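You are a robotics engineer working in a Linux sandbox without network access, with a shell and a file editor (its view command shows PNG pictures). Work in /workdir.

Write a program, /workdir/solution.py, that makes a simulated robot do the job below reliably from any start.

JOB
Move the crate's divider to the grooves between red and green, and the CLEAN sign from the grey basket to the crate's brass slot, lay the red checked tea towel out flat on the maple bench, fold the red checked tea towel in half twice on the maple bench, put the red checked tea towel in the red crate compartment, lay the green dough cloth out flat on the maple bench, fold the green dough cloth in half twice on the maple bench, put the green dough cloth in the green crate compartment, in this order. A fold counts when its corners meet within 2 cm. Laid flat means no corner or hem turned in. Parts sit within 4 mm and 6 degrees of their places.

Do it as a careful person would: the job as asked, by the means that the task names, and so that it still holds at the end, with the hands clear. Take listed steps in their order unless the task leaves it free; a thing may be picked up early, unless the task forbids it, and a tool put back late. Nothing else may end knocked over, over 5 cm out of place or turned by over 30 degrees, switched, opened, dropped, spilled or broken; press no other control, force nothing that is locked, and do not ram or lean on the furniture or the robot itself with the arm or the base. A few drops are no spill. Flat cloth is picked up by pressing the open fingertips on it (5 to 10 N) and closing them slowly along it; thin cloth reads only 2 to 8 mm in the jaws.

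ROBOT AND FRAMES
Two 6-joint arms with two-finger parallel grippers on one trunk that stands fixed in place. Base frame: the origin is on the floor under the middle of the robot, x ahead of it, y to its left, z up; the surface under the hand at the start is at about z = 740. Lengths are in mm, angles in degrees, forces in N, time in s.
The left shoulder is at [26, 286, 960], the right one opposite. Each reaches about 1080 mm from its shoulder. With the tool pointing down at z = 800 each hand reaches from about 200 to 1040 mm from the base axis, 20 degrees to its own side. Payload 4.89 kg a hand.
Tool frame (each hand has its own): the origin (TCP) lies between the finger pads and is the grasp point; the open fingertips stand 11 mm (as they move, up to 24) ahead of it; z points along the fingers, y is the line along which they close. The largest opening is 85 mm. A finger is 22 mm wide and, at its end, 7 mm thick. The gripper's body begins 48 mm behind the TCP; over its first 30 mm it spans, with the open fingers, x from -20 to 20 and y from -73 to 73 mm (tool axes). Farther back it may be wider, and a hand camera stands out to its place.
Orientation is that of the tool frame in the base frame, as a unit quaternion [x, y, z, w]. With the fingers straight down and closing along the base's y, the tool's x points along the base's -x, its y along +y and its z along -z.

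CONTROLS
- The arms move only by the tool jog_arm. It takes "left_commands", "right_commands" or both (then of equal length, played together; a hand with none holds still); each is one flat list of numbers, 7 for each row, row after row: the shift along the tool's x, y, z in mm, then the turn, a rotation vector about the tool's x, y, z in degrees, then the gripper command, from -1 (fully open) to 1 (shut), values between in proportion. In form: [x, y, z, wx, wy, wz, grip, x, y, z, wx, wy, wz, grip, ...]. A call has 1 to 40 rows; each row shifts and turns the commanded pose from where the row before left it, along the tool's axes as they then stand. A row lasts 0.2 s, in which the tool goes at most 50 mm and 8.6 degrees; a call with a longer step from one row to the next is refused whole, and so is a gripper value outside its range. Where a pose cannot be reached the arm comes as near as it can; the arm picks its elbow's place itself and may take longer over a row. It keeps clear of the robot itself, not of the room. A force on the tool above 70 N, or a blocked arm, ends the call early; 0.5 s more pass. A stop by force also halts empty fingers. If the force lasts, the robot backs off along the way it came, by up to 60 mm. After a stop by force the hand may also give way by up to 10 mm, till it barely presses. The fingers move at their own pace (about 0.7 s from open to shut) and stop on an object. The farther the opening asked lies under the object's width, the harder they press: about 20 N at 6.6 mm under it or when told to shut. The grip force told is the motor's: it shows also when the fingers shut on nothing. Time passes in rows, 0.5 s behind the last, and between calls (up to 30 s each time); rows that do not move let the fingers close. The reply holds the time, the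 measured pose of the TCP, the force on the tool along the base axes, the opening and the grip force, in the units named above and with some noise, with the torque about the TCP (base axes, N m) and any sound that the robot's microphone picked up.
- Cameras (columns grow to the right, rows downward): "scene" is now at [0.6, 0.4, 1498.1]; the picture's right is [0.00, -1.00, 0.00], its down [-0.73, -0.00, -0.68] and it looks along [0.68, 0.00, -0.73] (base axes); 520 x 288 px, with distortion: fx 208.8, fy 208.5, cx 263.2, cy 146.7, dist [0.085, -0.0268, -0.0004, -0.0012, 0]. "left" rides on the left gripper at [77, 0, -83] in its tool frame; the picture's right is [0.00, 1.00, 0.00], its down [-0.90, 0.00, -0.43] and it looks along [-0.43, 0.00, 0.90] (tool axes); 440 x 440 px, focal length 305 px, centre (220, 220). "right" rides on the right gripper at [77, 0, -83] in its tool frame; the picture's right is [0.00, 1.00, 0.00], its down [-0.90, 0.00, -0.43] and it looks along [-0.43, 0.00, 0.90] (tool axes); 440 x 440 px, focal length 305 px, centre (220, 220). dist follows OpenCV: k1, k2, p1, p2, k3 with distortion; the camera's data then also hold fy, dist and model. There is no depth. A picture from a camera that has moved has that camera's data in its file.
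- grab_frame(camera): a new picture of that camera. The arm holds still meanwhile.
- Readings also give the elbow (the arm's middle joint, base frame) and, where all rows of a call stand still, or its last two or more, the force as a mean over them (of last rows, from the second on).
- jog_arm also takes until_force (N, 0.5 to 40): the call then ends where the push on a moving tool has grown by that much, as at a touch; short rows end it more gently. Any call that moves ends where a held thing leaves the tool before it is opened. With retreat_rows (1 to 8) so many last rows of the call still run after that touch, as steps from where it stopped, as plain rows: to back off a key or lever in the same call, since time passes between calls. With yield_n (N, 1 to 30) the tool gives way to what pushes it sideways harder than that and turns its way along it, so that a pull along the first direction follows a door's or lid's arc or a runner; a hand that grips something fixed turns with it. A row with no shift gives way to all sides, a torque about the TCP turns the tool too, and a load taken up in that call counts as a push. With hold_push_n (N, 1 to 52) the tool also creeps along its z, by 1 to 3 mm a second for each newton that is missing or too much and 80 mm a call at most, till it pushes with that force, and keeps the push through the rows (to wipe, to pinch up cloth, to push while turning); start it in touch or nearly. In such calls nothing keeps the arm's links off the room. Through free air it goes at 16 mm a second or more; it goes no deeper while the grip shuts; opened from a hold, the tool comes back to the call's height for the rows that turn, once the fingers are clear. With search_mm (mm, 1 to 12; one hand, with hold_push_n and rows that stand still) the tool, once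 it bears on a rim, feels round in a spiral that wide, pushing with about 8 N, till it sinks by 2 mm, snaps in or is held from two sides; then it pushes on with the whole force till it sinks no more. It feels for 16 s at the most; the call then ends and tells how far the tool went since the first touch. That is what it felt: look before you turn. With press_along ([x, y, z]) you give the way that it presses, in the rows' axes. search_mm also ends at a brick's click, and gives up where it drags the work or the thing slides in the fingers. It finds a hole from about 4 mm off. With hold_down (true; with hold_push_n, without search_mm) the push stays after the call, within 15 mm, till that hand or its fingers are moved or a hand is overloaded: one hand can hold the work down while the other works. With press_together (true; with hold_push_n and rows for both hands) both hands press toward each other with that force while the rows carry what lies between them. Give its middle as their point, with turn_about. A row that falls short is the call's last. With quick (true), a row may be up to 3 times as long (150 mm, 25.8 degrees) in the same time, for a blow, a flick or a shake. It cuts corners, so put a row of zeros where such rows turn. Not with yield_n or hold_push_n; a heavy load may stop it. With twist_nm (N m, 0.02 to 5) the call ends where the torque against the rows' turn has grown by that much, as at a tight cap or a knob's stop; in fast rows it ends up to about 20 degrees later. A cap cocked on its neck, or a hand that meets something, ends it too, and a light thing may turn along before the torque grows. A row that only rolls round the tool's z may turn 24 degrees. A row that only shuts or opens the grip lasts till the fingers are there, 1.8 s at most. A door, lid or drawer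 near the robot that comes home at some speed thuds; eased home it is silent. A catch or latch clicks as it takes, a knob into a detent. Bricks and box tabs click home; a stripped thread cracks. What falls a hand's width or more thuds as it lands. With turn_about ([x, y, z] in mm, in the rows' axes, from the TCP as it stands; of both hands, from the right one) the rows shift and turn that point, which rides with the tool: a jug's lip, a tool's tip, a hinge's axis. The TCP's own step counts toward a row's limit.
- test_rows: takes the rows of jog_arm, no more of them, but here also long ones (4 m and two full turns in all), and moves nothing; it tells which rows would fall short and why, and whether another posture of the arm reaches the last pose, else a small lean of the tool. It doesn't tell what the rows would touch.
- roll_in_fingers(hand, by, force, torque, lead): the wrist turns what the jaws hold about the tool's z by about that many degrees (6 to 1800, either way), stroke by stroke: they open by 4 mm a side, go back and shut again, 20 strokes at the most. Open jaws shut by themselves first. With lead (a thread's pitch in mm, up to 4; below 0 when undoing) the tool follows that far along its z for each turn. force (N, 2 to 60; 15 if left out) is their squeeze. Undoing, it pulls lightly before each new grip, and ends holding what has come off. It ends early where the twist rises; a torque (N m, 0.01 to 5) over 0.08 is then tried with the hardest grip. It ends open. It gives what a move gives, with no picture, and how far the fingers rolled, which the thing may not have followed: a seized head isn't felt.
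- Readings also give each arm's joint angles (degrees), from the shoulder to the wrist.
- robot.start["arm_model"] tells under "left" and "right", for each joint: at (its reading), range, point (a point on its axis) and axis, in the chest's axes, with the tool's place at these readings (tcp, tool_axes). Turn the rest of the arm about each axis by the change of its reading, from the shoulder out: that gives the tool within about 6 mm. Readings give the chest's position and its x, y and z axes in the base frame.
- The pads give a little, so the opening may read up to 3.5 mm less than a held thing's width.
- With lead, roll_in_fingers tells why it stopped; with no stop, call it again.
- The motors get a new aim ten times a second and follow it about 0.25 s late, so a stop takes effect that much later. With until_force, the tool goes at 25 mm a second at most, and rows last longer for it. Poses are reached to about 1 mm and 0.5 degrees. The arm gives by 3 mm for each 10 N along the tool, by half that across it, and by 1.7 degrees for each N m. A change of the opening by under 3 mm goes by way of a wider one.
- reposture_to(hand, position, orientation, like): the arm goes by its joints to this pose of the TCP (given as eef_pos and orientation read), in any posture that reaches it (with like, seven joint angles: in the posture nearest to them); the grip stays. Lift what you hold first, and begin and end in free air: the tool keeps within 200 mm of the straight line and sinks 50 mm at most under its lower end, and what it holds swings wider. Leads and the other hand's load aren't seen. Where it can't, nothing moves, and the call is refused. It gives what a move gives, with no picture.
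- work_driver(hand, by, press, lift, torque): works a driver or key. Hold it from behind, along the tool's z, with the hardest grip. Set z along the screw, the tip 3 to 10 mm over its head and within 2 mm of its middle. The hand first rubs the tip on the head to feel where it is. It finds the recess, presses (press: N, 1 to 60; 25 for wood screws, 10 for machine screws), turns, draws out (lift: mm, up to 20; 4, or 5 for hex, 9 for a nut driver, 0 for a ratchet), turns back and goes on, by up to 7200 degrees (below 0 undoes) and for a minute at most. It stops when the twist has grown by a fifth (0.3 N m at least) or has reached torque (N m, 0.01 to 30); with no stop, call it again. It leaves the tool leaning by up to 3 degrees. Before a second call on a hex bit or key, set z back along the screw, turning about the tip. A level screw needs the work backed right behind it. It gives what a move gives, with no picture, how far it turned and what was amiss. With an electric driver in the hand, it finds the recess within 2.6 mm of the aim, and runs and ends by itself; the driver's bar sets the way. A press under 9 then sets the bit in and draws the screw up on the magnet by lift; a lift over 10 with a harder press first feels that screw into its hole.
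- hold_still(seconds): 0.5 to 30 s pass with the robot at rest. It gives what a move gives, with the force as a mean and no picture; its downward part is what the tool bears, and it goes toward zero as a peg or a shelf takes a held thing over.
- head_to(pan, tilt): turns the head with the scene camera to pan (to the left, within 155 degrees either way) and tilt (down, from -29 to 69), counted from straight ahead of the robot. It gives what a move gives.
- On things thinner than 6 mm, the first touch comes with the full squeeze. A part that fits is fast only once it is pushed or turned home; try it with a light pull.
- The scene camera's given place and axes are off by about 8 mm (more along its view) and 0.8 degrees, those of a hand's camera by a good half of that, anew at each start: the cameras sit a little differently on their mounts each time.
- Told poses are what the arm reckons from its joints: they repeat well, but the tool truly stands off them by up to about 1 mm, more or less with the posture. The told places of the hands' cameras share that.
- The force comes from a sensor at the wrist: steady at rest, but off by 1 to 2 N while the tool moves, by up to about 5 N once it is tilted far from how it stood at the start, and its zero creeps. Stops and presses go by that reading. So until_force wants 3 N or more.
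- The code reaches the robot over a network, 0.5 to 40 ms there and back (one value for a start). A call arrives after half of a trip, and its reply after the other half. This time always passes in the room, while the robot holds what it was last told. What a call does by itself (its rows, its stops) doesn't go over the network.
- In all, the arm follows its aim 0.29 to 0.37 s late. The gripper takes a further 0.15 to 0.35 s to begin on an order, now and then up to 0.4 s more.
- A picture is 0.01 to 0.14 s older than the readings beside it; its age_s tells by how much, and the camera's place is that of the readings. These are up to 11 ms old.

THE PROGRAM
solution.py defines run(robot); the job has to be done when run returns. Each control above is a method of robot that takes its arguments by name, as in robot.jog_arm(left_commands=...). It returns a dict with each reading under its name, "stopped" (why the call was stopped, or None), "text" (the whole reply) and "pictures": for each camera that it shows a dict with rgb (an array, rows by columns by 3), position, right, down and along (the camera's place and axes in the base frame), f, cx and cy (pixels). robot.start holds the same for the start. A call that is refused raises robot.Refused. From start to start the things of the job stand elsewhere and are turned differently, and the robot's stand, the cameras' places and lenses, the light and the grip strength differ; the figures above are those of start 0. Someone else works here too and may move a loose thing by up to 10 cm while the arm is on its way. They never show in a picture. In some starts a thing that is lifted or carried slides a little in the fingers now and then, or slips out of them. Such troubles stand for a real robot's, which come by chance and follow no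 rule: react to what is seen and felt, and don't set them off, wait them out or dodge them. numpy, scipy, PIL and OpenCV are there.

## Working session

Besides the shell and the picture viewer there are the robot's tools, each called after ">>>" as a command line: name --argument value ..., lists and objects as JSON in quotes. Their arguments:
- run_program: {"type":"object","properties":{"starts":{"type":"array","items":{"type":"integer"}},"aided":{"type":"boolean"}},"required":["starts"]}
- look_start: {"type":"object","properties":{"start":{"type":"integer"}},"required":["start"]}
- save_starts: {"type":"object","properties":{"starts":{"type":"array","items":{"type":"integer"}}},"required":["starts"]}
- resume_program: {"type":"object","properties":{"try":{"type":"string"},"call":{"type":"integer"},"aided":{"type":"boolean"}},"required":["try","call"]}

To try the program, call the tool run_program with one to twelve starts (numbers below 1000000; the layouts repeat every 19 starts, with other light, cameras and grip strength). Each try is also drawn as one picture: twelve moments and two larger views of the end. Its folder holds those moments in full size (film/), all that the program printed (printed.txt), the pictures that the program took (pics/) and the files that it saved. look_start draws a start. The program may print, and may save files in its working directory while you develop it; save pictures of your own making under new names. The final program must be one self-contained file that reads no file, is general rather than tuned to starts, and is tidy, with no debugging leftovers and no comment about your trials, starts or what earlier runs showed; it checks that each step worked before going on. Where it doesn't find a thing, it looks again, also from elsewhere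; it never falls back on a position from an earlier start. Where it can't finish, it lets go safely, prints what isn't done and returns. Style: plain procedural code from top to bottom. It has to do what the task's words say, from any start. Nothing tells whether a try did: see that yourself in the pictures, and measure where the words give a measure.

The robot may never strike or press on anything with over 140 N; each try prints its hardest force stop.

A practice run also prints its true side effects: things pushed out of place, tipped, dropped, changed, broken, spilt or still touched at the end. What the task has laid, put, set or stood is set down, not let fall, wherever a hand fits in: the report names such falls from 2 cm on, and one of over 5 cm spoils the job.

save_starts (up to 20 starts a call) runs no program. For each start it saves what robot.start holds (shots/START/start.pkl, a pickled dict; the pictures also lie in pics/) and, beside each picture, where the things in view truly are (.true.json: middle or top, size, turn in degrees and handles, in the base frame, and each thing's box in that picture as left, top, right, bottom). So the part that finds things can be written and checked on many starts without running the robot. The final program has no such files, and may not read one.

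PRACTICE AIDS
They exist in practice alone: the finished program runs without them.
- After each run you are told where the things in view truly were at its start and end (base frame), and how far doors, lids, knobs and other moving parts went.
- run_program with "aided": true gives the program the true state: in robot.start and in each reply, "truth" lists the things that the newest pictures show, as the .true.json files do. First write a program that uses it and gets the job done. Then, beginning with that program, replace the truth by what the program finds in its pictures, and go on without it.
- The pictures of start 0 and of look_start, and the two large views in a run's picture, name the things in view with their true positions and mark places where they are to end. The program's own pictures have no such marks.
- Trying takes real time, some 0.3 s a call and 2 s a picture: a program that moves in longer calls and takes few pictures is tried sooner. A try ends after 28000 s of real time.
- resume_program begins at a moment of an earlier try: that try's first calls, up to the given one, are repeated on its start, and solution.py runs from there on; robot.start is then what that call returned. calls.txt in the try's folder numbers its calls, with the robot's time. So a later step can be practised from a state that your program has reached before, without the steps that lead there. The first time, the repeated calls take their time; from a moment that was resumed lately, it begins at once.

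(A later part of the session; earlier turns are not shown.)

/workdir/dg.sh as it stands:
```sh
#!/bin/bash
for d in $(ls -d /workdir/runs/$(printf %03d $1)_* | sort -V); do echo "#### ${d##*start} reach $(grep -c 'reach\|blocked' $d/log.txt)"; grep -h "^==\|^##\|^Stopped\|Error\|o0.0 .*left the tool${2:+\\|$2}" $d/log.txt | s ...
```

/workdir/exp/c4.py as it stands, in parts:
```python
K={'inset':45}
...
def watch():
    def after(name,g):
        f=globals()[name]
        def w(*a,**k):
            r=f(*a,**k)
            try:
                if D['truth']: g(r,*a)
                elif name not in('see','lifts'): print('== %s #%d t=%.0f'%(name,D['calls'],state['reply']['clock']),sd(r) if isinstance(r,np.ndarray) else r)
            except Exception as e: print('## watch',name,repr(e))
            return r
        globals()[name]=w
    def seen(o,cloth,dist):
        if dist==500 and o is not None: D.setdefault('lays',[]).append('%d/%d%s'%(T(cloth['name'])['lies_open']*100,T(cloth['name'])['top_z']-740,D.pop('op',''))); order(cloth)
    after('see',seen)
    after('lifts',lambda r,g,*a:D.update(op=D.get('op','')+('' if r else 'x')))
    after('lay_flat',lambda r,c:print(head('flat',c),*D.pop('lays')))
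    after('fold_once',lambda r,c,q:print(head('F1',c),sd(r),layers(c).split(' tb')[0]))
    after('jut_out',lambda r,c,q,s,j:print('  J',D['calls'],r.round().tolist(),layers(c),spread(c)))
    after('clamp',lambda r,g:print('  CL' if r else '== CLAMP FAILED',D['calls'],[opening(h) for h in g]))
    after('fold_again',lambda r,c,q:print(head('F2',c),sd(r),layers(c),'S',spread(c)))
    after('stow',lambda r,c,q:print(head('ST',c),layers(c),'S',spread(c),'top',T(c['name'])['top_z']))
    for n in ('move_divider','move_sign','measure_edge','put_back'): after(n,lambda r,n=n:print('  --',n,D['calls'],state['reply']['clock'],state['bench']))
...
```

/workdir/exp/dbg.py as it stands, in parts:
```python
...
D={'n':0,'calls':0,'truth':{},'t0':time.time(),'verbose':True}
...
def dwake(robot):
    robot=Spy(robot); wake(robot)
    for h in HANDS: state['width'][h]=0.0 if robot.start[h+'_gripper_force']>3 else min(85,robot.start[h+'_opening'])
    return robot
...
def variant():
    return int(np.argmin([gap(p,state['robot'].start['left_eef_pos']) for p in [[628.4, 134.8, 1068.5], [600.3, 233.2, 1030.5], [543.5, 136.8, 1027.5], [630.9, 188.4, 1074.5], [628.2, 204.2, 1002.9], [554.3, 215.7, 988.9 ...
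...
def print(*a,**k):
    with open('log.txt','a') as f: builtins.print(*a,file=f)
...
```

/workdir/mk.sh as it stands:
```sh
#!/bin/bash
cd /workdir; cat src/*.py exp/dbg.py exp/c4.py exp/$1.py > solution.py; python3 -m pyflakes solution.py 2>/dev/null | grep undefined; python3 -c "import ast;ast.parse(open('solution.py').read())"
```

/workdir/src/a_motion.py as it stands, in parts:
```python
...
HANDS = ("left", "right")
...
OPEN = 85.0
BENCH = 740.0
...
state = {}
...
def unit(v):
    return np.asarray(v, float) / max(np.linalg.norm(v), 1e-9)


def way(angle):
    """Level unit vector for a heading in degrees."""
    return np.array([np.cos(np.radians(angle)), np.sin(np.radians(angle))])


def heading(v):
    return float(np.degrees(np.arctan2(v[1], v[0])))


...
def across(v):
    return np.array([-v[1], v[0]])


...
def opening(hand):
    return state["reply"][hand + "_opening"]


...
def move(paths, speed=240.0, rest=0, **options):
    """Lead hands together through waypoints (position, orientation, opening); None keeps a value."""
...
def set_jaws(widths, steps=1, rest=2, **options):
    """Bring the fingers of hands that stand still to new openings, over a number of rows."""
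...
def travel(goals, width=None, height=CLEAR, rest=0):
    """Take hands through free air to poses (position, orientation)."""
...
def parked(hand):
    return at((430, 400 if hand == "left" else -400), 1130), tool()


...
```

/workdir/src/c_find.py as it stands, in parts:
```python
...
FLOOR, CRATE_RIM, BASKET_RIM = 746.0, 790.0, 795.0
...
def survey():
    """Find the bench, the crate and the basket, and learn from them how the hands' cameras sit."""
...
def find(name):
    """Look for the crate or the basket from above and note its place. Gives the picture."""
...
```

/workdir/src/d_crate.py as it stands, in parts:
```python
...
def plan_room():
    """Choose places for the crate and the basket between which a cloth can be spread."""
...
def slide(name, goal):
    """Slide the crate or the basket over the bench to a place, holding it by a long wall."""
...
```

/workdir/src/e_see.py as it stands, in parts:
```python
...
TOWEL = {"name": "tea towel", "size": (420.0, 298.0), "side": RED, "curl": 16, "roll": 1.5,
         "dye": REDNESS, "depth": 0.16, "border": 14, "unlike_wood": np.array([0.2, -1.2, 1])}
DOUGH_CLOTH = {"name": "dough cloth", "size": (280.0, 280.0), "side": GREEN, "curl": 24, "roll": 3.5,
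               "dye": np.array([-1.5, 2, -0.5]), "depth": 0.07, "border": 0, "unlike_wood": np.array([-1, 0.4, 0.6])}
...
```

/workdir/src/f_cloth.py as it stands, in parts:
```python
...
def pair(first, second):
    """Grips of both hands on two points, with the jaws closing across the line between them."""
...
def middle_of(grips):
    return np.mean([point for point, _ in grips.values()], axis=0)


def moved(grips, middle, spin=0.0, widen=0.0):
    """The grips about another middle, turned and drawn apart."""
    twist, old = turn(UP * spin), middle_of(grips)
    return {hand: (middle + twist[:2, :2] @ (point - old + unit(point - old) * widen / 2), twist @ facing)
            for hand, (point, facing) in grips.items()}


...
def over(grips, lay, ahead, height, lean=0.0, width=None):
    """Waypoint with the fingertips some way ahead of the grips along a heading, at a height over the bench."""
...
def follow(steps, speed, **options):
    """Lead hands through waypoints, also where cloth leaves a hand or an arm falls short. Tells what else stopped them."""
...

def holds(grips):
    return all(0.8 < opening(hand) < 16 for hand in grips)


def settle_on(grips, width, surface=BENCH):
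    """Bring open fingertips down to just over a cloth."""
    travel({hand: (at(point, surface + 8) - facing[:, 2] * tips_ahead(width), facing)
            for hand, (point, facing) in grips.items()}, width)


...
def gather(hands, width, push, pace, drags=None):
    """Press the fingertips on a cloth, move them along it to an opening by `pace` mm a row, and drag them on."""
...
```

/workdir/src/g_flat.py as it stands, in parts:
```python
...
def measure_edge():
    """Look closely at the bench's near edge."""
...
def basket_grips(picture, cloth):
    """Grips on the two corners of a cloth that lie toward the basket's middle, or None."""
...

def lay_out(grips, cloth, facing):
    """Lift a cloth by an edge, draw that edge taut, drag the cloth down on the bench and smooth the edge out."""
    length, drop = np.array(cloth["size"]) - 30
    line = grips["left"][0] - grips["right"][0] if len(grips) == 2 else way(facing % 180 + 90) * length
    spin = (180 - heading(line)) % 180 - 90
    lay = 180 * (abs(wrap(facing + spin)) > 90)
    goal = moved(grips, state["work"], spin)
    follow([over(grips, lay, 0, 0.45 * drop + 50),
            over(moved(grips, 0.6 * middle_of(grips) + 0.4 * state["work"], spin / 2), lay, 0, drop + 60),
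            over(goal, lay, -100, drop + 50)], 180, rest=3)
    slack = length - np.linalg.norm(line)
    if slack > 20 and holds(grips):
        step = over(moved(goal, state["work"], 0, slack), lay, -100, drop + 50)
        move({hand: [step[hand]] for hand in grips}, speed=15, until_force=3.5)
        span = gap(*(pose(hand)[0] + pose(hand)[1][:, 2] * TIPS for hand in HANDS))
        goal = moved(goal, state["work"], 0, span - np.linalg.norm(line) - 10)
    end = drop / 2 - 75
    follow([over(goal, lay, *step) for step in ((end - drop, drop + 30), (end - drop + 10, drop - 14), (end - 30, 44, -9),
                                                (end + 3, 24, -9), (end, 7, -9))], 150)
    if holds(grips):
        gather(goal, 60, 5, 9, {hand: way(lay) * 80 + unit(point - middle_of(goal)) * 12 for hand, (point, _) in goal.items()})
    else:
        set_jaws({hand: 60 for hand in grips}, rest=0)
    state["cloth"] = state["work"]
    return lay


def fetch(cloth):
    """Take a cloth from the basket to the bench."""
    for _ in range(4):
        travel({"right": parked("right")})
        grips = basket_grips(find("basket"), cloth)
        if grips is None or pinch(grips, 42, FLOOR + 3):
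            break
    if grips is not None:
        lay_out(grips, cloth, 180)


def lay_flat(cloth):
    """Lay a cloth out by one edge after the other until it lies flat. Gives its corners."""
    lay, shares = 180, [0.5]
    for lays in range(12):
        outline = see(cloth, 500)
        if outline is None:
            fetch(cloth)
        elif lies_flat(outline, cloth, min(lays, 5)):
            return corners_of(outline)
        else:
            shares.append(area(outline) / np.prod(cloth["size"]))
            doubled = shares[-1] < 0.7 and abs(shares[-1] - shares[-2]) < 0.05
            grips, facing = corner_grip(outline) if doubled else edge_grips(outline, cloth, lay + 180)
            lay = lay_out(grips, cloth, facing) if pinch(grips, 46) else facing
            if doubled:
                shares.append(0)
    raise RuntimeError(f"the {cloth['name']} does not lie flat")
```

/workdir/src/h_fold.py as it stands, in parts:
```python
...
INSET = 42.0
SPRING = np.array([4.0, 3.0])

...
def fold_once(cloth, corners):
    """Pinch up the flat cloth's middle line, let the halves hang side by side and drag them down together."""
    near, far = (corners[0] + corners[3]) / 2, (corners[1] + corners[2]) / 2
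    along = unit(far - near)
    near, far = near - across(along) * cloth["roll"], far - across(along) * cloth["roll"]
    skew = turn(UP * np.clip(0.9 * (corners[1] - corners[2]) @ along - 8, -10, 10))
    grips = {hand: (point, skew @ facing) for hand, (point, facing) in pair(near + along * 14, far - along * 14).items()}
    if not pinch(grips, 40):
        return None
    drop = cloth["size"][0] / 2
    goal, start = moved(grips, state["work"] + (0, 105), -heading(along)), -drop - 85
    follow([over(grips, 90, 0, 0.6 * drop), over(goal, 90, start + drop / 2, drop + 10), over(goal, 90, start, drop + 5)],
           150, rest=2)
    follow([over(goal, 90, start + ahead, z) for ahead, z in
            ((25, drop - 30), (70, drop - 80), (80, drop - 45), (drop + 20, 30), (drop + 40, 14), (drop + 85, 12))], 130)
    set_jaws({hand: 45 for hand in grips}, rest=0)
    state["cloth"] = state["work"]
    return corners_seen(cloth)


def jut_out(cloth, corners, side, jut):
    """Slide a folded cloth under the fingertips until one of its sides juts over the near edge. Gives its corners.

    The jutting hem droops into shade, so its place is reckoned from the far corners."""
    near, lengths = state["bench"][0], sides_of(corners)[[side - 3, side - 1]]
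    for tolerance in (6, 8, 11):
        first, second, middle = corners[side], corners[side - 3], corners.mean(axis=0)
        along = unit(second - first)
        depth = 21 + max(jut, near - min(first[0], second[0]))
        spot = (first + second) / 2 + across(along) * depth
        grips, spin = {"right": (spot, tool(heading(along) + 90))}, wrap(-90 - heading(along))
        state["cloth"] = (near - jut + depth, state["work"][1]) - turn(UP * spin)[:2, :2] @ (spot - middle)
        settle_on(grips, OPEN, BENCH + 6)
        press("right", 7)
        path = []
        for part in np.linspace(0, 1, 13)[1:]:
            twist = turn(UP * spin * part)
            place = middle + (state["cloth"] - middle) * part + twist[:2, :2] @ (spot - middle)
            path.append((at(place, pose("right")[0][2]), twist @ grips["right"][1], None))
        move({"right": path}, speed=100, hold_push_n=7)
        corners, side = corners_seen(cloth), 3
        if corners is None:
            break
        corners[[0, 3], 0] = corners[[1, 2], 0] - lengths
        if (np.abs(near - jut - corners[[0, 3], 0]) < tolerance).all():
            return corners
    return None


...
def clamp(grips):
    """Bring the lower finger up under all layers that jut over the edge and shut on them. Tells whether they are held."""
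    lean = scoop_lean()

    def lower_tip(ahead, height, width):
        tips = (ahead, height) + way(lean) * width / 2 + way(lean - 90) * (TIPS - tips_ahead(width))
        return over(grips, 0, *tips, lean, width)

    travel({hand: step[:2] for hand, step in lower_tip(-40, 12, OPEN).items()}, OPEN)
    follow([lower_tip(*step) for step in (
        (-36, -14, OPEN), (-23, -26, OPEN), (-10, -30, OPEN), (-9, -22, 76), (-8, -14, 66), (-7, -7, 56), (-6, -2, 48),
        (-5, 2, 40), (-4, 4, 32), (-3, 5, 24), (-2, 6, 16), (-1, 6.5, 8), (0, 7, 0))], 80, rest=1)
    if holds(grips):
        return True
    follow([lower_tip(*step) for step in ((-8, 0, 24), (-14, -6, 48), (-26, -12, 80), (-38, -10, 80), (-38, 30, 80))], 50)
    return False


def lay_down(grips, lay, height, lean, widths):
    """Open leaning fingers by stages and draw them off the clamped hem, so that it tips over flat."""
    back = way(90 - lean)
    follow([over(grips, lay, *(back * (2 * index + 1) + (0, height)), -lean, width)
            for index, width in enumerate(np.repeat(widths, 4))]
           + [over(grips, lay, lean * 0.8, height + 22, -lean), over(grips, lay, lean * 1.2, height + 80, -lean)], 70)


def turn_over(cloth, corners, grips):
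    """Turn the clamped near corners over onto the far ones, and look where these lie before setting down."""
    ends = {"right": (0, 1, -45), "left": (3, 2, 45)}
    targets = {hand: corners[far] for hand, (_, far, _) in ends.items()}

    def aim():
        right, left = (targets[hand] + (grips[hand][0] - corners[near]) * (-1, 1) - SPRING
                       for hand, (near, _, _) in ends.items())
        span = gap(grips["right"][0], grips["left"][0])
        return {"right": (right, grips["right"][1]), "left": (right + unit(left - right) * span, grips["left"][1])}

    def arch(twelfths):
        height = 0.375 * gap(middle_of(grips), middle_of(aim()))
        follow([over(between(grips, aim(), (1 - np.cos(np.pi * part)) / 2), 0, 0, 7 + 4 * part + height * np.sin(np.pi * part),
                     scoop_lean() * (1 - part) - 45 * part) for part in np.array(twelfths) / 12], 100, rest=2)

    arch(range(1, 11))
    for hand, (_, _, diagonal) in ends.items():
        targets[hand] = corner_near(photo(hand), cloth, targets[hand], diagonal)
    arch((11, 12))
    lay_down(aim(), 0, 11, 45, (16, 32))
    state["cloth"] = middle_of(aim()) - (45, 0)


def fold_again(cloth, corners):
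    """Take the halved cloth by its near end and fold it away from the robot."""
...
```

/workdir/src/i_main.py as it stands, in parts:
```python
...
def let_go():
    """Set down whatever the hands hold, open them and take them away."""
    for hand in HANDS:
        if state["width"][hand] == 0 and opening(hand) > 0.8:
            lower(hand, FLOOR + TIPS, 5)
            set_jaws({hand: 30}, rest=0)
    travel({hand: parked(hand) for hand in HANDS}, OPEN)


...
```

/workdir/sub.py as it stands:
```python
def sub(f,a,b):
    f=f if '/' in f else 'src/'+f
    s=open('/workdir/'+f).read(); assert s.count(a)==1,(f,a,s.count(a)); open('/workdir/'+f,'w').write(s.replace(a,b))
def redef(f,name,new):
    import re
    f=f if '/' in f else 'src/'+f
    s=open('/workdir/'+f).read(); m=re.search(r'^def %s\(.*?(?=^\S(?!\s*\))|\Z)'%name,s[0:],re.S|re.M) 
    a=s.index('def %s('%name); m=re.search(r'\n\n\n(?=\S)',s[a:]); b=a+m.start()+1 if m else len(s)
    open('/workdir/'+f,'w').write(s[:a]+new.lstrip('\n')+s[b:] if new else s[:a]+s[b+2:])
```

>>> run_program --starts '[0,19,38,57,76,95,114,133,152,171,190,209]' --aided true

```text
start 0: the program ran to its end; ended at 231 s after 96 calls; force stops 0; side effects: none; picture: runs/055_start0/film.png
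truly, at the start (base frame, mm): linen crate middle [734.0, -473.0, 765.0], turned 109.0 degrees; crate divider middle [576.0, -529.0, 779.0], turned 109.0 degrees; clean sign middle [436.0, 289.0, 781.0], turned -86.0 degrees; red checked tea towel middle [717.0, 308.0, 759.0], its own corners [[808.0, 422.0, 746.0], [613.0, 412.0, 768.0], [653.0, 195.0, 747.0], [811.0, 207.0, 749.0]], 32% lying open; maple bench top [810.0, -10.0, 740.0], turned 90.0 degrees; red crate compartment top [641.0, -506.0, 746.0], turned 109.0 degrees; green dough cloth middle [545.0, 298.0, 758.0], its own corners [[617.0, 385.0, 767.0], [445.0, 386.0, 753.0], [459.0, 193.0, 745.0], [645.0, 208.0, 745.0]], 45% lying open; green crate compartment top [827.0, -440.0, 746.0], turned 109.0 degrees; grey wash basket middle [629.0, 302.0, 767.0], turned -86.0 degrees
truly, at the end (base frame, mm): linen crate middle [649.0, -443.0, 765.0], turned 94.0 degrees; crate divider middle [482.0, -456.0, 779.0], turned 94.0 degrees; clean sign middle [422.0, 340.0, 781.0], turned -90.0 degrees; red checked tea towel middle [648.0, -406.0, 778.0], its own corners [[681.0, -391.0, 747.0], [641.0, -350.0, 748.0], [650.0, -478.0, 749.0], [623.0, -451.0, 771.0]], 14% lying open; maple bench top [810.0, -10.0, 740.0], turned 90.0 degrees; green dough cloth middle [579.0, -25.0, 745.0], its own corners [[646.0, -90.0, 745.0], [633.0, -92.0, 741.0], [647.0, -87.0, 742.0], [638.0, -92.0, 743.0]], 27% lying open; grey wash basket middle [615.0, 340.0, 767.0], turned -90.0 degrees

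start 19: the program ran to its end; ended at 237 s after 103 calls; force stops 0; side effects: none; picture: runs/055_start19/film.png
truly, at the start (base frame, mm): linen crate middle [734.0, -473.0, 765.0], turned 109.0 degrees; crate divider middle [576.0, -529.0, 779.0], turned 109.0 degrees; clean sign middle [436.0, 289.0, 781.0], turned -86.0 degrees; red checked tea towel middle [717.0, 308.0, 759.0], its own corners [[808.0, 422.0, 746.0], [613.0, 412.0, 768.0], [653.0, 195.0, 747.0], [811.0, 207.0, 749.0]], 32% lying open; maple bench top [810.0, -10.0, 740.0], turned 90.0 degrees; red crate compartment top [641.0, -506.0, 746.0], turned 109.0 degrees; green dough cloth middle [545.0, 298.0, 758.0], its own corners [[617.0, 385.0, 767.0], [445.0, 386.0, 753.0], [459.0, 193.0, 745.0], [645.0, 208.0, 745.0]], 45% lying open; green crate compartment top [827.0, -440.0, 746.0], turned 109.0 degrees; grey wash basket middle [629.0, 302.0, 767.0], turned -86.0 degrees
truly, at the end (base frame, mm): linen crate middle [656.0, -444.0, 765.0], turned 96.0 degrees; crate divider middle [489.0, -461.0, 779.0], turned 96.0 degrees; clean sign middle [425.0, 339.0, 781.0], turned -90.0 degrees; red checked tea towel middle [656.0, -433.0, 771.0], its own corners [[663.0, -409.0, 747.0], [585.0, -430.0, 747.0], [620.0, -476.0, 796.0], [746.0, -506.0, 747.0]], 17% lying open; maple bench top [810.0, -10.0, 740.0], turned 90.0 degrees; green dough cloth middle [583.0, -35.0, 746.0], its own corners [[654.0, -100.0, 748.0], [646.0, -93.0, 741.0], [651.0, -98.0, 743.0], [651.0, -99.0, 744.0]], 28% lying open; grey wash basket middle [618.0, 340.0, 767.0], turned -90.0 degrees

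start 38: the program ran to its end; ended at 335 s after 132 calls; force stops 0; side effects: none; picture: runs/055_start38/film.png
truly, at the start (base frame, mm): linen crate middle [734.0, -473.0, 765.0], turned 109.0 degrees; crate divider middle [576.0, -529.0, 779.0], turned 109.0 degrees; clean sign middle [436.0, 289.0, 781.0], turned -86.0 degrees; red checked tea towel middle [717.0, 308.0, 759.0], its own corners [[808.0, 422.0, 746.0], [613.0, 412.0, 768.0], [653.0, 195.0, 747.0], [811.0, 207.0, 749.0]], 32% lying open; maple bench top [810.0, -10.0, 740.0], turned 90.0 degrees; red crate compartment top [641.0, -506.0, 746.0], turned 109.0 degrees; green dough cloth middle [545.0, 298.0, 758.0], its own corners [[617.0, 385.0, 767.0], [445.0, 386.0, 753.0], [459.0, 193.0, 745.0], [645.0, 208.0, 745.0]], 45% lying open; grey wash basket middle [629.0, 302.0, 767.0], turned -86.0 degrees
truly, at the end (base frame, mm): linen crate middle [670.0, -449.0, 765.0], turned 100.0 degrees; crate divider middle [505.0, -479.0, 779.0], turned 100.0 degrees; clean sign middle [418.0, 342.0, 781.0], turned -91.0 degrees; maple bench top [810.0, -10.0, 740.0], turned 90.0 degrees; green dough cloth middle [599.0, -25.0, 747.0], its own corners [[651.0, -105.0, 748.0], [649.0, -92.0, 741.0], [651.0, -99.0, 743.0], [654.0, -100.0, 748.0]], 27% lying open; grey wash basket middle [611.0, 340.0, 767.0], turned -90.0 degrees

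start 57: the program ran to its end; ended at 215 s after 89 calls; force stops 0; side effects: none; picture: runs/055_start57/film.png
truly, at the start (base frame, mm): linen crate middle [734.0, -473.0, 765.0], turned 109.0 degrees; crate divider middle [576.0, -529.0, 779.0], turned 109.0 degrees; clean sign middle [436.0, 289.0, 781.0], turned -86.0 degrees; red checked tea towel middle [717.0, 308.0, 759.0], its own corners [[808.0, 422.0, 746.0], [613.0, 412.0, 768.0], [653.0, 195.0, 747.0], [811.0, 207.0, 749.0]], 32% lying open; maple bench top [810.0, -10.0, 740.0], turned 90.0 degrees; red crate compartment top [641.0, -506.0, 746.0], turned 109.0 degrees; green dough cloth middle [545.0, 298.0, 758.0], its own corners [[617.0, 385.0, 767.0], [445.0, 386.0, 753.0], [459.0, 193.0, 745.0], [645.0, 208.0, 745.0]], 45% lying open; green crate compartment top [827.0, -440.0, 746.0], turned 109.0 degrees; grey wash basket middle [629.0, 302.0, 767.0], turned -86.0 degrees
truly, at the end (base frame, mm): linen crate middle [647.0, -442.0, 765.0], turned 92.0 degrees; crate divider middle [479.0, -448.0, 779.0], turned 92.0 degrees; clean sign middle [422.0, 340.0, 781.0], turned -90.0 degrees; red checked tea towel middle [650.0, -420.0, 768.0], its own corners [[681.0, -417.0, 747.0], [561.0, -381.0, 747.0], [635.0, -486.0, 747.0], [625.0, -477.0, 747.0]], 19% lying open; maple bench top [810.0, -10.0, 740.0], turned 90.0 degrees; green dough cloth middle [588.0, -16.0, 748.0], its own corners [[669.0, -74.0, 741.0], [633.0, -86.0, 741.0], [665.0, -75.0, 741.0], [573.0, -11.0, 743.0]], 27% lying open; grey wash basket middle [615.0, 339.0, 767.0], turned -90.0 degrees

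start 76: the program ran to its end; ended at 242 s after 101 calls; force stops 0; side effects: none; picture: runs/055_start76/film.png
truly, at the start (base frame, mm): linen crate middle [734.0, -473.0, 765.0], turned 109.0 degrees; crate divider middle [576.0, -529.0, 779.0], turned 109.0 degrees; clean sign middle [436.0, 289.0, 781.0], turned -86.0 degrees; red checked tea towel middle [717.0, 308.0, 759.0], its own corners [[808.0, 422.0, 746.0], [613.0, 412.0, 768.0], [653.0, 195.0, 747.0], [811.0, 207.0, 749.0]], 32% lying open; maple bench top [810.0, -10.0, 740.0], turned 90.0 degrees; red crate compartment top [641.0, -506.0, 746.0], turned 109.0 degrees; green dough cloth middle [545.0, 298.0, 758.0], its own corners [[617.0, 385.0, 767.0], [445.0, 386.0, 753.0], [459.0, 193.0, 745.0], [645.0, 208.0, 745.0]], 45% lying open; green crate compartment top [827.0, -440.0, 746.0], turned 109.0 degrees; grey wash basket middle [629.0, 302.0, 767.0], turned -86.0 degrees
truly, at the end (base frame, mm): linen crate middle [657.0, -445.0, 765.0], turned 98.0 degrees; crate divider middle [491.0, -469.0, 779.0], turned 98.0 degrees; clean sign middle [422.0, 340.0, 781.0], turned -90.0 degrees; red checked tea towel middle [668.0, -423.0, 767.0], its own corners [[742.0, -413.0, 747.0], [631.0, -453.0, 748.0], [662.0, -484.0, 750.0], [655.0, -413.0, 764.0]], 17% lying open; maple bench top [810.0, -10.0, 740.0], turned 90.0 degrees; green dough cloth middle [584.0, -32.0, 746.0], its own corners [[653.0, -98.0, 747.0], [647.0, -89.0, 741.0], [652.0, -95.0, 743.0], [653.0, -95.0, 744.0]], 26% lying open; grey wash basket middle [615.0, 339.0, 767.0], turned -90.0 degrees

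start 95: the program ran to its end; ended at 451 s after 132 calls; force stops 0; side effects: dough cloth is still touched; picture: runs/055_start95/film.png
truly, at the start (base frame, mm): linen crate middle [734.0, -473.0, 765.0], turned 109.0 degrees; crate divider middle [576.0, -529.0, 779.0], turned 109.0 degrees; clean sign middle [436.0, 290.0, 781.0], turned -86.0 degrees; red checked tea towel middle [717.0, 308.0, 759.0], its own corners [[808.0, 423.0, 746.0], [613.0, 412.0, 768.0], [653.0, 195.0, 747.0], [811.0, 207.0, 749.0]], 32% lying open; maple bench top [810.0, -10.0, 740.0], turned 90.0 degrees; red crate compartment top [641.0, -506.0, 746.0], turned 109.0 degrees; green dough cloth middle [545.0, 298.0, 758.0], its own corners [[617.0, 385.0, 767.0], [445.0, 386.0, 753.0], [459.0, 193.0, 745.0], [645.0, 208.0, 745.0]], 45% lying open; green crate compartment top [828.0, -440.0, 746.0], turned 109.0 degrees; grey wash basket middle [629.0, 302.0, 767.0], turned -86.0 degrees
truly, at the end (base frame, mm): linen crate middle [655.0, -442.0, 765.0], turned 92.0 degrees; crate divider middle [487.0, -448.0, 779.0], turned 92.0 degrees; clean sign middle [433.0, 328.0, 781.0], turned -90.0 degrees; maple bench top [810.0, -10.0, 740.0], turned 90.0 degrees; green dough cloth middle [582.0, -50.0, 743.0], its own corners [[732.0, -166.0, 744.0], [717.0, 76.0, 741.0], [444.0, 65.0, 741.0], [468.0, -154.0, 741.0]], 89% lying open; grey wash basket middle [626.0, 329.0, 767.0], turned -90.0 degrees

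start 114: the program ran to its end; ended at 273 s after 108 calls; force stops 0; side effects: none; picture: runs/055_start114/film.png
truly, at the start (base frame, mm): linen crate middle [734.0, -473.0, 765.0], turned 109.0 degrees; crate divider middle [576.0, -529.0, 779.0], turned 109.0 degrees; clean sign middle [436.0, 290.0, 781.0], turned -86.0 degrees; red checked tea towel middle [717.0, 308.0, 759.0], its own corners [[808.0, 423.0, 746.0], [613.0, 412.0, 768.0], [653.0, 195.0, 747.0], [811.0, 207.0, 749.0]], 32% lying open; maple bench top [810.0, -10.0, 740.0], turned 90.0 degrees; red crate compartment top [641.0, -506.0, 746.0], turned 109.0 degrees; green dough cloth middle [545.0, 298.0, 758.0], its own corners [[617.0, 385.0, 767.0], [445.0, 386.0, 753.0], [459.0, 193.0, 745.0], [645.0, 208.0, 745.0]], 45% lying open; green crate compartment top [828.0, -440.0, 746.0], turned 109.0 degrees; grey wash basket middle [629.0, 302.0, 767.0], turned -86.0 degrees
truly, at the end (base frame, mm): linen crate middle [633.0, -441.0, 765.0], turned 91.0 degrees; crate divider middle [465.0, -444.0, 779.0], turned 91.0 degrees; clean sign middle [415.0, 351.0, 781.0], turned -90.0 degrees; red checked tea towel middle [634.0, -426.0, 766.0], its own corners [[700.0, -453.0, 747.0], [566.0, -321.0, 747.0], [636.0, -507.0, 768.0], [655.0, -445.0, 748.0]], 21% lying open; maple bench top [810.0, -10.0, 740.0], turned 90.0 degrees; red crate compartment top [535.0, -443.0, 746.0], turned 91.0 degrees; green dough cloth middle [592.0, -55.0, 749.0], its own corners [[667.0, -128.0, 741.0], [606.0, -76.0, 743.0], [656.0, -123.0, 749.0], [656.0, -126.0, 748.0]], 26% lying open; grey wash basket middle [608.0, 351.0, 767.0], turned -90.0 degrees

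start 133: the program ran to its end; ended at 273 s after 115 calls; force stops 0; side effects: none; picture: runs/055_start133/film.png
truly, at the start (base frame, mm): linen crate middle [734.0, -473.0, 765.0], turned 109.0 degrees; crate divider middle [576.0, -529.0, 779.0], turned 109.0 degrees; clean sign middle [436.0, 289.0, 781.0], turned -86.0 degrees; red checked tea towel middle [717.0, 308.0, 759.0], its own corners [[808.0, 422.0, 746.0], [613.0, 412.0, 768.0], [653.0, 195.0, 747.0], [811.0, 207.0, 749.0]], 32% lying open; maple bench top [810.0, -10.0, 740.0], turned 90.0 degrees; red crate compartment top [641.0, -506.0, 746.0], turned 109.0 degrees; green dough cloth middle [545.0, 298.0, 758.0], its own corners [[617.0, 385.0, 767.0], [445.0, 386.0, 753.0], [459.0, 193.0, 745.0], [645.0, 208.0, 745.0]], 45% lying open; green crate compartment top [827.0, -440.0, 746.0], turned 109.0 degrees; grey wash basket middle [629.0, 302.0, 767.0], turned -86.0 degrees
truly, at the end (base frame, mm): linen crate middle [644.0, -441.0, 765.0], turned 91.0 degrees; crate divider middle [477.0, -444.0, 779.0], turned 91.0 degrees; clean sign middle [426.0, 339.0, 781.0], turned -90.0 degrees; red checked tea towel middle [645.0, -429.0, 767.0], its own corners [[665.0, -412.0, 747.0], [629.0, -453.0, 747.0], [627.0, -503.0, 747.0], [647.0, -429.0, 747.0]], 23% lying open; maple bench top [810.0, -10.0, 740.0], turned 90.0 degrees; red crate compartment top [546.0, -443.0, 746.0], turned 91.0 degrees; green dough cloth middle [577.0, -37.0, 748.0], its own corners [[634.0, -87.0, 764.0], [632.0, -96.0, 741.0], [645.0, -101.0, 743.0], [649.0, -101.0, 748.0]], 26% lying open; grey wash basket middle [619.0, 339.0, 767.0], turned -90.0 degrees

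start 152: the program ran to its end; ended at 209 s after 89 calls; force stops 0; side effects: none; picture: runs/055_start152/film.png
truly, at the start (base frame, mm): linen crate middle [734.0, -473.0, 765.0], turned 109.0 degrees; crate divider middle [576.0, -529.0, 779.0], turned 109.0 degrees; clean sign middle [436.0, 289.0, 781.0], turned -86.0 degrees; red checked tea towel middle [717.0, 308.0, 759.0], its own corners [[808.0, 422.0, 746.0], [613.0, 412.0, 768.0], [653.0, 195.0, 747.0], [811.0, 207.0, 749.0]], 32% lying open; maple bench top [810.0, -10.0, 740.0], turned 90.0 degrees; red crate compartment top [641.0, -506.0, 746.0], turned 109.0 degrees; green dough cloth middle [545.0, 298.0, 758.0], its own corners [[617.0, 385.0, 767.0], [445.0, 386.0, 753.0], [459.0, 193.0, 745.0], [645.0, 208.0, 745.0]], 45% lying open; green crate compartment top [827.0, -440.0, 746.0], turned 109.0 degrees; grey wash basket middle [629.0, 302.0, 767.0], turned -86.0 degrees
truly, at the end (base frame, mm): linen crate middle [653.0, -445.0, 765.0], turned 97.0 degrees; crate divider middle [487.0, -465.0, 779.0], turned 97.0 degrees; clean sign middle [418.0, 340.0, 781.0], turned -90.0 degrees; red checked tea towel middle [638.0, -435.0, 774.0], its own corners [[648.0, -465.0, 747.0], [598.0, -406.0, 747.0], [627.0, -469.0, 747.0], [684.0, -462.0, 752.0]], 18% lying open; maple bench top [810.0, -10.0, 740.0], turned 90.0 degrees; green dough cloth middle [596.0, -7.0, 746.0], its own corners [[656.0, -79.0, 751.0], [634.0, -84.0, 741.0], [646.0, -86.0, 743.0], [652.0, -80.0, 745.0]], 27% lying open; grey wash basket middle [611.0, 340.0, 767.0], turned -90.0 degrees

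start 171: the program ran to its end; ended at 210 s after 89 calls; force stops 0; side effects: none; picture: runs/055_start171/film.png
truly, at the start (base frame, mm): linen crate middle [734.0, -473.0, 765.0], turned 109.0 degrees; crate divider middle [576.0, -529.0, 779.0], turned 109.0 degrees; clean sign middle [436.0, 290.0, 781.0], turned -86.0 degrees; red checked tea towel middle [717.0, 308.0, 759.0], its own corners [[808.0, 423.0, 746.0], [613.0, 412.0, 768.0], [653.0, 195.0, 747.0], [811.0, 207.0, 749.0]], 32% lying open; maple bench top [810.0, -10.0, 740.0], turned 90.0 degrees; red crate compartment top [641.0, -506.0, 746.0], turned 109.0 degrees; green dough cloth middle [545.0, 298.0, 758.0], its own corners [[617.0, 385.0, 767.0], [445.0, 386.0, 753.0], [459.0, 193.0, 745.0], [645.0, 208.0, 745.0]], 45% lying open; green crate compartment top [828.0, -440.0, 746.0], turned 109.0 degrees; grey wash basket middle [629.0, 302.0, 767.0], turned -86.0 degrees
truly, at the end (base frame, mm): linen crate middle [633.0, -442.0, 765.0], turned 91.0 degrees; crate divider middle [466.0, -446.0, 779.0], turned 91.0 degrees; clean sign middle [412.0, 350.0, 781.0], turned -90.0 degrees; red checked tea towel middle [631.0, -414.0, 771.0], its own corners [[678.0, -451.0, 747.0], [611.0, -326.0, 747.0], [563.0, -471.0, 754.0], [634.0, -428.0, 748.0]], 20% lying open; maple bench top [810.0, -10.0, 740.0], turned 90.0 degrees; green dough cloth middle [587.0, -21.0, 745.0], its own corners [[660.0, -90.0, 744.0], [641.0, -88.0, 741.0], [657.0, -78.0, 741.0], [650.0, -89.0, 741.0]], 28% lying open; grey wash basket middle [605.0, 350.0, 767.0], turned -90.0 degrees

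start 190: the program ran to its end; ended at 191 s after 86 calls; force stops 0; side effects: none; picture: runs/055_start190/film.png
truly, at the start (base frame, mm): linen crate middle [734.0, -473.0, 765.0], turned 109.0 degrees; crate divider middle [576.0, -529.0, 779.0], turned 109.0 degrees; clean sign middle [436.0, 290.0, 781.0], turned -86.0 degrees; red checked tea towel middle [717.0, 308.0, 759.0], its own corners [[808.0, 423.0, 746.0], [613.0, 412.0, 768.0], [653.0, 195.0, 747.0], [811.0, 207.0, 749.0]], 32% lying open; maple bench top [810.0, -10.0, 740.0], turned 90.0 degrees; red crate compartment top [641.0, -506.0, 746.0], turned 109.0 degrees; green dough cloth middle [545.0, 298.0, 758.0], its own corners [[617.0, 385.0, 767.0], [445.0, 386.0, 753.0], [459.0, 193.0, 745.0], [645.0, 208.0, 745.0]], 45% lying open; green crate compartment top [828.0, -440.0, 746.0], turned 109.0 degrees; grey wash basket middle [629.0, 302.0, 767.0], turned -86.0 degrees
truly, at the end (base frame, mm): linen crate middle [637.0, -442.0, 765.0], turned 91.0 degrees; crate divider middle [470.0, -447.0, 779.0], turned 92.0 degrees; clean sign middle [413.0, 350.0, 781.0], turned -90.0 degrees; maple bench top [810.0, -10.0, 740.0], turned 90.0 degrees; green dough cloth middle [581.0, -15.0, 745.0], its own corners [[648.0, -88.0, 745.0], [634.0, -85.0, 741.0], [648.0, -77.0, 741.0], [641.0, -78.0, 742.0]], 27% lying open; grey wash basket middle [607.0, 350.0, 767.0], turned -90.0 degrees

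start 209: the program ran to its end; ended at 224 s after 94 calls; force stops 0; side effects: none; picture: runs/055_start209/film.png
truly, at the start (base frame, mm): linen crate middle [734.0, -473.0, 765.0], turned 109.0 degrees; crate divider middle [576.0, -529.0, 779.0], turned 109.0 degrees; clean sign middle [436.0, 289.0, 781.0], turned -86.0 degrees; red checked tea towel middle [717.0, 308.0, 759.0], its own corners [[808.0, 422.0, 746.0], [613.0, 412.0, 768.0], [653.0, 195.0, 747.0], [811.0, 207.0, 749.0]], 32% lying open; maple bench top [810.0, -10.0, 740.0], turned 90.0 degrees; red crate compartment top [641.0, -506.0, 746.0], turned 109.0 degrees; green dough cloth middle [545.0, 298.0, 758.0], its own corners [[617.0, 385.0, 767.0], [445.0, 386.0, 753.0], [459.0, 193.0, 745.0], [645.0, 208.0, 745.0]], 45% lying open; green crate compartment top [827.0, -440.0, 746.0], turned 109.0 degrees; grey wash basket middle [629.0, 302.0, 767.0], turned -86.0 degrees
truly, at the end (base frame, mm): linen crate middle [619.0, -441.0, 765.0], turned 91.0 degrees; crate divider middle [452.0, -443.0, 779.0], turned 91.0 degrees; clean sign middle [399.0, 359.0, 781.0], turned -91.0 degrees; maple bench top [810.0, -10.0, 740.0], turned 90.0 degrees; green dough cloth middle [584.0, 3.0, 747.0], its own corners [[657.0, -53.0, 741.0], [621.0, -81.0, 741.0], [647.0, -76.0, 741.0], [562.0, 14.0, 743.0]], 30% lying open; grey wash basket middle [592.0, 356.0, 767.0], turned -91.0 degrees
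```

```bash
cd /workdir; ./dg.sh 55 | sed 's/ dou #[0-9]*//'
```

```text
#### 0 reach 0
VAR rel 0 roll 3 iron 0
  #46 jog 4r 6s l [615.9, 395.6, 800.4] o2.4 r [611.2, 249.3, 799.9] o0.0 row 4 (right hand): LEFT
flat 81/28x 100/12
F1 292 132 281 131 far(-19,-4,0) near(-20,9,-5)
   a12 (-14,-5,1)(0,0,3)(-16,-7,12)(-5,2,23) [2.8, 2.8]
   w16 (-10,-6,1)(4,-1,3)(-7,-5,15)(2,-1,22) [15.6, 15.6]
   w32 (-10,-7,1)(4,-2,2)(-5,-7,3)(3,-4,11) [31.6, 31.6]
   off (-10,-7,1)(4,-2,2)(-5,-7,3)(3,-5,5) [31.6, 31.6]
F2 140 136 139 144 far(-14,-5,-1) near(8,2,2) tb(2,-2,2) S 15
#### 19 reach 0
VAR rel 1 roll 3 iron 0
  #46 jog 4r 6s l [617.2, 401.4, 796.8] o2.5 r [614.2, 251.4, 793.3] o0.0 row 4 (right hand): LEFT
flat 76/36x 99/19
F1 282 141 285 138 far(-6,9,-1) near(-11,1,-11)
   a12 (-4,6,1)(0,0,3)(-8,-1,21)(-3,1,28) [2.8, 2.8]
   w16 (-4,6,1)(0,0,3)(-8,-1,21)(-3,1,28) [15.5, 2.8]
   w32 (-4,6,1)(0,0,3)(-8,-1,21)(-3,1,28) [31.5, 2.8]
   off (-4,6,1)(0,0,3)(-8,-1,21)(-3,1,28) [31.5, 2.8]
   w16 (0,6,1)(5,0,3)(2,2,21)(4,2,29) [31.5, 16.0]
   w32 (5,6,1)(10,1,3)(8,1,18)(11,1,23) [31.5, 32.0]
   off (5,6,1)(10,1,3)(10,0,4)(13,-1,8) [31.5, 32.0]
F2 139 141 134 145 far(-5,5,-2) near(3,-1,4) tb(4,-4,4) S 13
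#### 38 reach 0
VAR rel 2 roll 3 iron 0
flat 76/20 93/21 100/14 100/15
F1 282 139 283 133 far(-4,7,-1) near(-14,-7,-5)
   a12 (-3,6,1)(0,0,2)(-6,2,26)(-5,-4,29) [2.8, 2.8]
   up  (0,7,1)(3,0,2)(-16,2,34)(-17,-4,35) [2.8, 3.2]
   opn (8,8,1)(10,1,3)(13,0,8)(10,-5,8) [48.4, 47.6]
   off (8,8,1)(10,1,3)(13,0,8)(10,-5,8) [48.4, 47.6]
F2 141 147 125 141 far(-2,7,-2) near(-3,-5,0) tb(2,-7,6) S 15
#### 57 reach 0
VAR rel 0 roll 6 iron 0
flat 89/23 100/14
F1 301 126 283 111 far(-29,-11,0) near(-33,11,-12)
   a12 (-28,-14,1)(0,0,3)(-97,54,3)(-9,-1,27) [3.2, 1.9]
   w16 (-29,-16,1)(1,-5,1)(-92,57,3)(0,2,25) [15.9, 15.9]
   w32 (-26,-17,1)(6,-6,1)(-86,59,3)(7,0,21) [32.1, 32.1]
   off (-26,-17,1)(6,-6,1)(-86,58,3)(10,-5,1) [32.1, 32.1]
F2 147 126 135 146 far(-32,-11,0) near(96,-63,-2) tb(-28,38,1) S 115
#### 76 reach 0
VAR rel 1 roll 6 iron 0
flat 81/29x 100/14
F1 280 139 282 135 far(-5,6,-1) near(-8,0,-6)
   a12 (-4,6,1)(0,0,3)(-11,-1,24)(-7,1,29) [3.0, 3.0]
   w16 (-4,6,1)(0,0,3)(-11,-1,24)(-7,1,29) [16.6, 3.0]
   w32 (-4,6,1)(0,0,2)(-11,-1,24)(-7,1,29) [31.4, 3.0]
   off (-4,6,1)(0,0,2)(-11,-1,24)(-7,1,29) [31.4, 3.0]
   w16 (-1,5,1)(4,-1,2)(0,1,25)(1,0,28) [31.4, 15.5]
   w32 (6,5,1)(11,0,3)(9,2,22)(10,-1,25) [31.4, 31.4]
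   off (6,5,1)(11,-1,3)(12,-1,4)(12,-4,7) [31.4, 31.4]
F2 137 142 134 144 far(-5,6,-2) near(0,-3,3) tb(4,-4,4) S 12
#### 95 reach 0
VAR rel 2 roll 6 iron 0
flat 49/34 46/36 74/41 72/37 43/31 60/25 75/18 88/27 100/9 100/8
F1 False far(-15,242,-3) near(-24,219,0)
#### 114 reach 0
VAR rel 0 roll 3 iron 1
flat 47/34 46/48 96/20 100/9
F1 277 125 279 137 far(-53,45,6) near(-6,6,0)
   a12 (-46,36,2)(0,0,27)(-4,-7,23)(18,-7,1) [2.8, 2.4]
   w16 (-43,37,3)(5,0,27)(3,-5,25)(22,-9,1) [15.7, 16.8]
   w32 (-40,37,3)(8,-6,21)(6,-10,20)(21,-15,1) [31.5, 31.5]
   off (-40,37,3)(10,-10,9)(10,-13,8)(21,-15,1) [31.5, 31.5]
F2 148 138 133 138 far(-61,52,2) near(0,3,1) tb(20,-22,6) S 80
#### 133 reach 0
VAR rel 1 roll 3 iron 1
flat 83/19 100/15 100/8
F1 267 140 275 122 far(-7,6,-1) near(-17,14,0)
   a12 (-12,6,1)(0,0,4)(-4,4,32)(-20,18,16) [4.3, 2.4]
   w16 (-12,6,1)(0,0,4)(-4,4,32)(-20,18,16) [14.0, 2.4]
   w32 (-12,4,1)(-1,-3,4)(-4,4,32)(-20,18,16) [32.1, 2.4]
   off (-12,4,1)(-1,-3,4)(-4,4,32)(-20,18,16) [32.1, 2.4]
   w16 (-6,5,1)(6,-1,4)(1,3,33)(-17,16,27) [32.1, 16.5]
   w32 (-4,5,1)(9,-1,4)(7,0,25)(-5,21,34) [32.1, 32.4]
   off (-4,4,1)(9,-1,3)(13,-1,8)(-2,13,24) [32.1, 32.4]
F2 138 143 130 142 far(-13,5,-2) near(-15,14,16) tb(3,4,14) S 28
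#### 152 reach 0
VAR rel 2 roll 3 iron 1
flat 90/20 100/19
F1 288 133 278 136 far(-19,0,0) near(-22,10,-18)
   a12 (-12,-2,1)(0,0,3)(-6,2,20)(1,8,28) [2.9, 2.9]
   up  (-11,-3,1)(1,-1,3)(-12,3,24)(-11,8,31) [3.6, 2.9]
   opn (-7,-1,1)(5,-3,3)(11,3,5)(15,4,10) [49.0, 48.2]
   off (-7,-1,1)(5,-3,3)(11,3,5)(15,4,11) [49.0, 48.2]
F2 142 139 130 147 far(-12,2,-2) near(4,1,6) tb(14,6,6) S 25
#### 171 reach 0
VAR rel 0 roll 6 iron 1
flat 90/26 100/25
F1 291 124 283 130 far(-18,-9,0) near(-34,-1,-26)
   a12 (-16,-11,1)(0,0,5)(-13,-12,17)(-1,-6,31) [2.7, 2.7]
   w16 (-12,-11,1)(4,0,3)(-4,-9,17)(5,-8,28) [16.8, 15.5]
   w32 (-8,-11,1)(8,-1,1)(1,-11,1)(10,-12,19) [31.5, 31.5]
   off (-8,-11,1)(8,-1,1)(1,-12,1)(11,-13,4) [31.5, 31.5]
F2 144 139 133 144 far(-16,-10,0) near(10,-1,3) tb(6,-6,2) S 19
#### 190 reach 0
VAR rel 1 roll 6 iron 1
flat 100/12
F1 291 131 279 130 far(-16,-7,0) near(-16,-13,-9)
   a12 (-13,-9,1)(0,0,1)(-13,1,17)(-5,-8,27) [2.8, 2.4]
   w16 (-13,-9,1)(0,-1,3)(-13,1,17)(-5,-8,27) [15.6, 2.4]
   w32 (-14,-9,1)(0,-1,3)(-13,1,17)(-5,-8,27) [31.6, 2.4]
   off (-14,-9,1)(0,-1,3)(-13,1,17)(-5,-8,27) [31.6, 2.4]
   w16 (-11,-10,1)(2,-1,1)(-5,0,18)(1,-10,25) [31.6, 16.4]
   w32 (-11,-10,1)(2,-2,1)(-4,-3,3)(3,-12,14) [31.6, 32.4]
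   off (-11,-10,1)(3,-2,1)(-4,-3,2)(3,-13,5) [31.6, 32.4]
F2 142 142 133 141 far(-14,-8,0) near(7,-10,3) tb(4,-2,2) S 16
#### 209 reach 0
VAR rel 2 roll 6 iron 1
flat 88/28x 100/14
F1 296 126 284 121 far(-24,-8,0) near(-28,18,-14)
   a12 (-25,-7,1)(0,0,2)(-92,83,3)(-2,25,24) [2.7, 1.1]
   up  (-29,-7,1)(-4,-1,1)(-91,87,3)(-10,25,31) [2.7, 1.1]
   opn (-31,-7,1)(-5,-2,1)(-90,88,3)(5,21,1) [48.9, 48.1]
   off (-31,-7,1)(-5,-2,1)(-90,88,3)(5,21,1) [48.9, 48.1]
F2 139 145 131 150 far(-26,-5,0) near(95,-67,-2) tb(-24,59,1) S 124
```

```bash
cd /workdir && python3 - <<'E'
from sub import *
f='h_fold.py'
sub(f,'''    near, far = near - across(along) * cloth["roll"], far - across(along) * cloth["roll"]
''','''    near -= across(along) * cloth["roll"]
''')
sub(f,'SPRING = np.array([4.0, 3.0])','SPRING = np.array([5.0, 1.0])')
sub(f,'''    lay_down(aim(), 0, 11, 45, (16, 32))
''','''    for hand in HANDS:
        lay_down({hand: aim()[hand]}, 0, 11, 45, (16, 32))
''')
redef(f,'lay_down','''
def lay_down(grips, lay, height, lean, widths):
    """Open leaning fingers by stages and draw them off the clamped hem, so that it tips over flat."""
    for stage, width in enumerate(widths):
        follow([over(grips, lay, *(way(90 - lean) * (8 * stage + back) + (0, height)), -lean, width) for back in (1, 3, 5, 7)], 70)
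    follow([over(grips, lay, lean * 0.8, height + 22, -lean), over(grips, lay, lean * 1.2, height + 80, -lean)], 70)
''')
sub(f,'''def jut_out(''','''def unfold(cloth, corners):
    """Pinch up the upper layer of a halved cloth at its free corners and lay the cloth out by them."""
    along = unit(corners[1] - corners[0])
    grips = pair(corners[0] + 24 * along + 34 * across(along), corners[1] - 18 * along + 34 * across(along))
    if any(pinch(grips, width, BENCH + 3, 3.6) for width in (36, 30, 42, 36)):
        lay_out(grips, cloth["size"][::-1], heading(along) + K["flip"], False)


def jut_out(''')
f='f_cloth.py'
sub(f,'''def holds(grips):
    return all(0.8 < opening(hand) < 16 for''','''def holds(grips, thinnest=0.8, thickest=16):
    return all(thinnest < opening(hand) < thickest for''')
redef(f,'lifts','')
redef(f,'pinch','''
def pinch(grips, width, surface=BENCH, thickest=16):
    """Pinch up a ridge with each hand and lift it a little. Where a hand has none, all let go. Tells whether they hold."""
    settle_on(grips, width, surface)
    gather(grips, 0, 7, 6)
    if holds(grips):
        move({hand: [step] for hand, step in over(grips, 0, 0, surface - BENCH + 60).items()}, 120, rest=1)
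    if holds(grips, thickest=thickest):
        return True
    follow([over(grips, 0, 0, surface - BENCH + 15, 0, jaws) for jaws in (None, 40)], 120)
    return False
''')
f='g_flat.py'
sub(f,'''def lay_out(grips, cloth, facing):
    """Lift a cloth by an edge, draw that edge taut, drag the cloth down on the bench and smooth the edge out."""
    length, drop = np.array(cloth["size"]) - 30''','''def lay_out(grips, size, facing, smooth):
    """Lift a cloth by an edge, draw that edge taut, drag the cloth down on the bench and on request smooth the edge out."""
    length, drop = np.array(size) - 30''')
sub(f,'''    if holds(grips):
        gather(goal''','''    if smooth and holds(grips):
        gather(goal''')
sub(f,'set_jaws({hand: 60 for hand in grips}','set_jaws({hand: 50 for hand in grips}')
sub(f,'lay_out(grips, cloth, 180)','lay_out(grips, cloth["size"], K["facing"], False)')
sub(f,'lay_out(grips, cloth, facing) if','lay_out(grips, cloth["size"], facing, True) if')
sub('exp/c4.py',"after('lifts',lambda r,g,*a:D.update(op=D.get('op','')+('' if r else 'x')))","after('pinch',lambda r,g,*a:D.update(op=D.get('op','')+('' if r else 'x')))")
sub('exp/c4.py',"('see','lifts')","('see','pinch')")
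E
cat >> exp/c4.py <<'E'
def dump_towel():
    for _ in range(3):
        travel({"right": parked("right")}, OPEN); g=basket_grips(find('basket'),TOWEL)
        if pinch(g,42,FLOOR+3): break
    w=state['work']; k=moved(g,state['crate'][:2]+(-40,60))
    follow([over(g,0,0,170),over(moved(g,.6*middle_of(g)+.4*w),0,0,330),over(k,0,0,400),over(k,0,0,370)],200)
    set_jaws({'left':60},rest=0); travel({'left':parked('left')}); k=moved({'right':k['right']},state['crate'][:2]+(0,-30))
    follow([over(k,0,0,480),over(k,0,0,150)],240); set_jaws({'right':60},rest=0)
def capped(n):
    f=edge_grips
    def g(*a):
        if len(D.get('lays',[]))>n: print('== TOO MANY',*D['lays']); raise RuntimeError('cap')
        return f(*a)
    globals()['edge_grips']=g
E
cat > exp/e32.py <<'E'
@guarded
def run(robot):
    robot=dwake(robot); D['verbose']=False; watch(); v=variant(); cl=DOUGH_CLOTH; capped(4)
    K['facing'],cl['roll']=[(180,4),(0,0),(0,0)][v%3]; K['flip']=(90,-90)[v//6]; print('== VAR',K)
    survey(); plan_room(); slide('crate',state['aside']['crate']); measure_edge()
    travel({"right": parked("right")}, OPEN); slide('basket',state['aside']['basket']); dump_towel(); D.pop('op','')
    h=holds
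    def hh(g,*a,**k):
        if k.get('thickest',16)<16: print('==   op',[opening(x) for x in g])
        return h(g,*a,**k)
    globals()['holds']=hh
    fetch(cl); c=fold_once(cl,lay_flat(cl))
    if c is None: c=fold_once(cl,lay_flat(cl))
    if v%3!=2:
        unfold(cl,c); cl['roll']=0; c=fold_once(cl,lay_flat(cl))
    if c is not None: fold_again(cl,c)
E
./mk.sh e32
```

```text
(no output)
```

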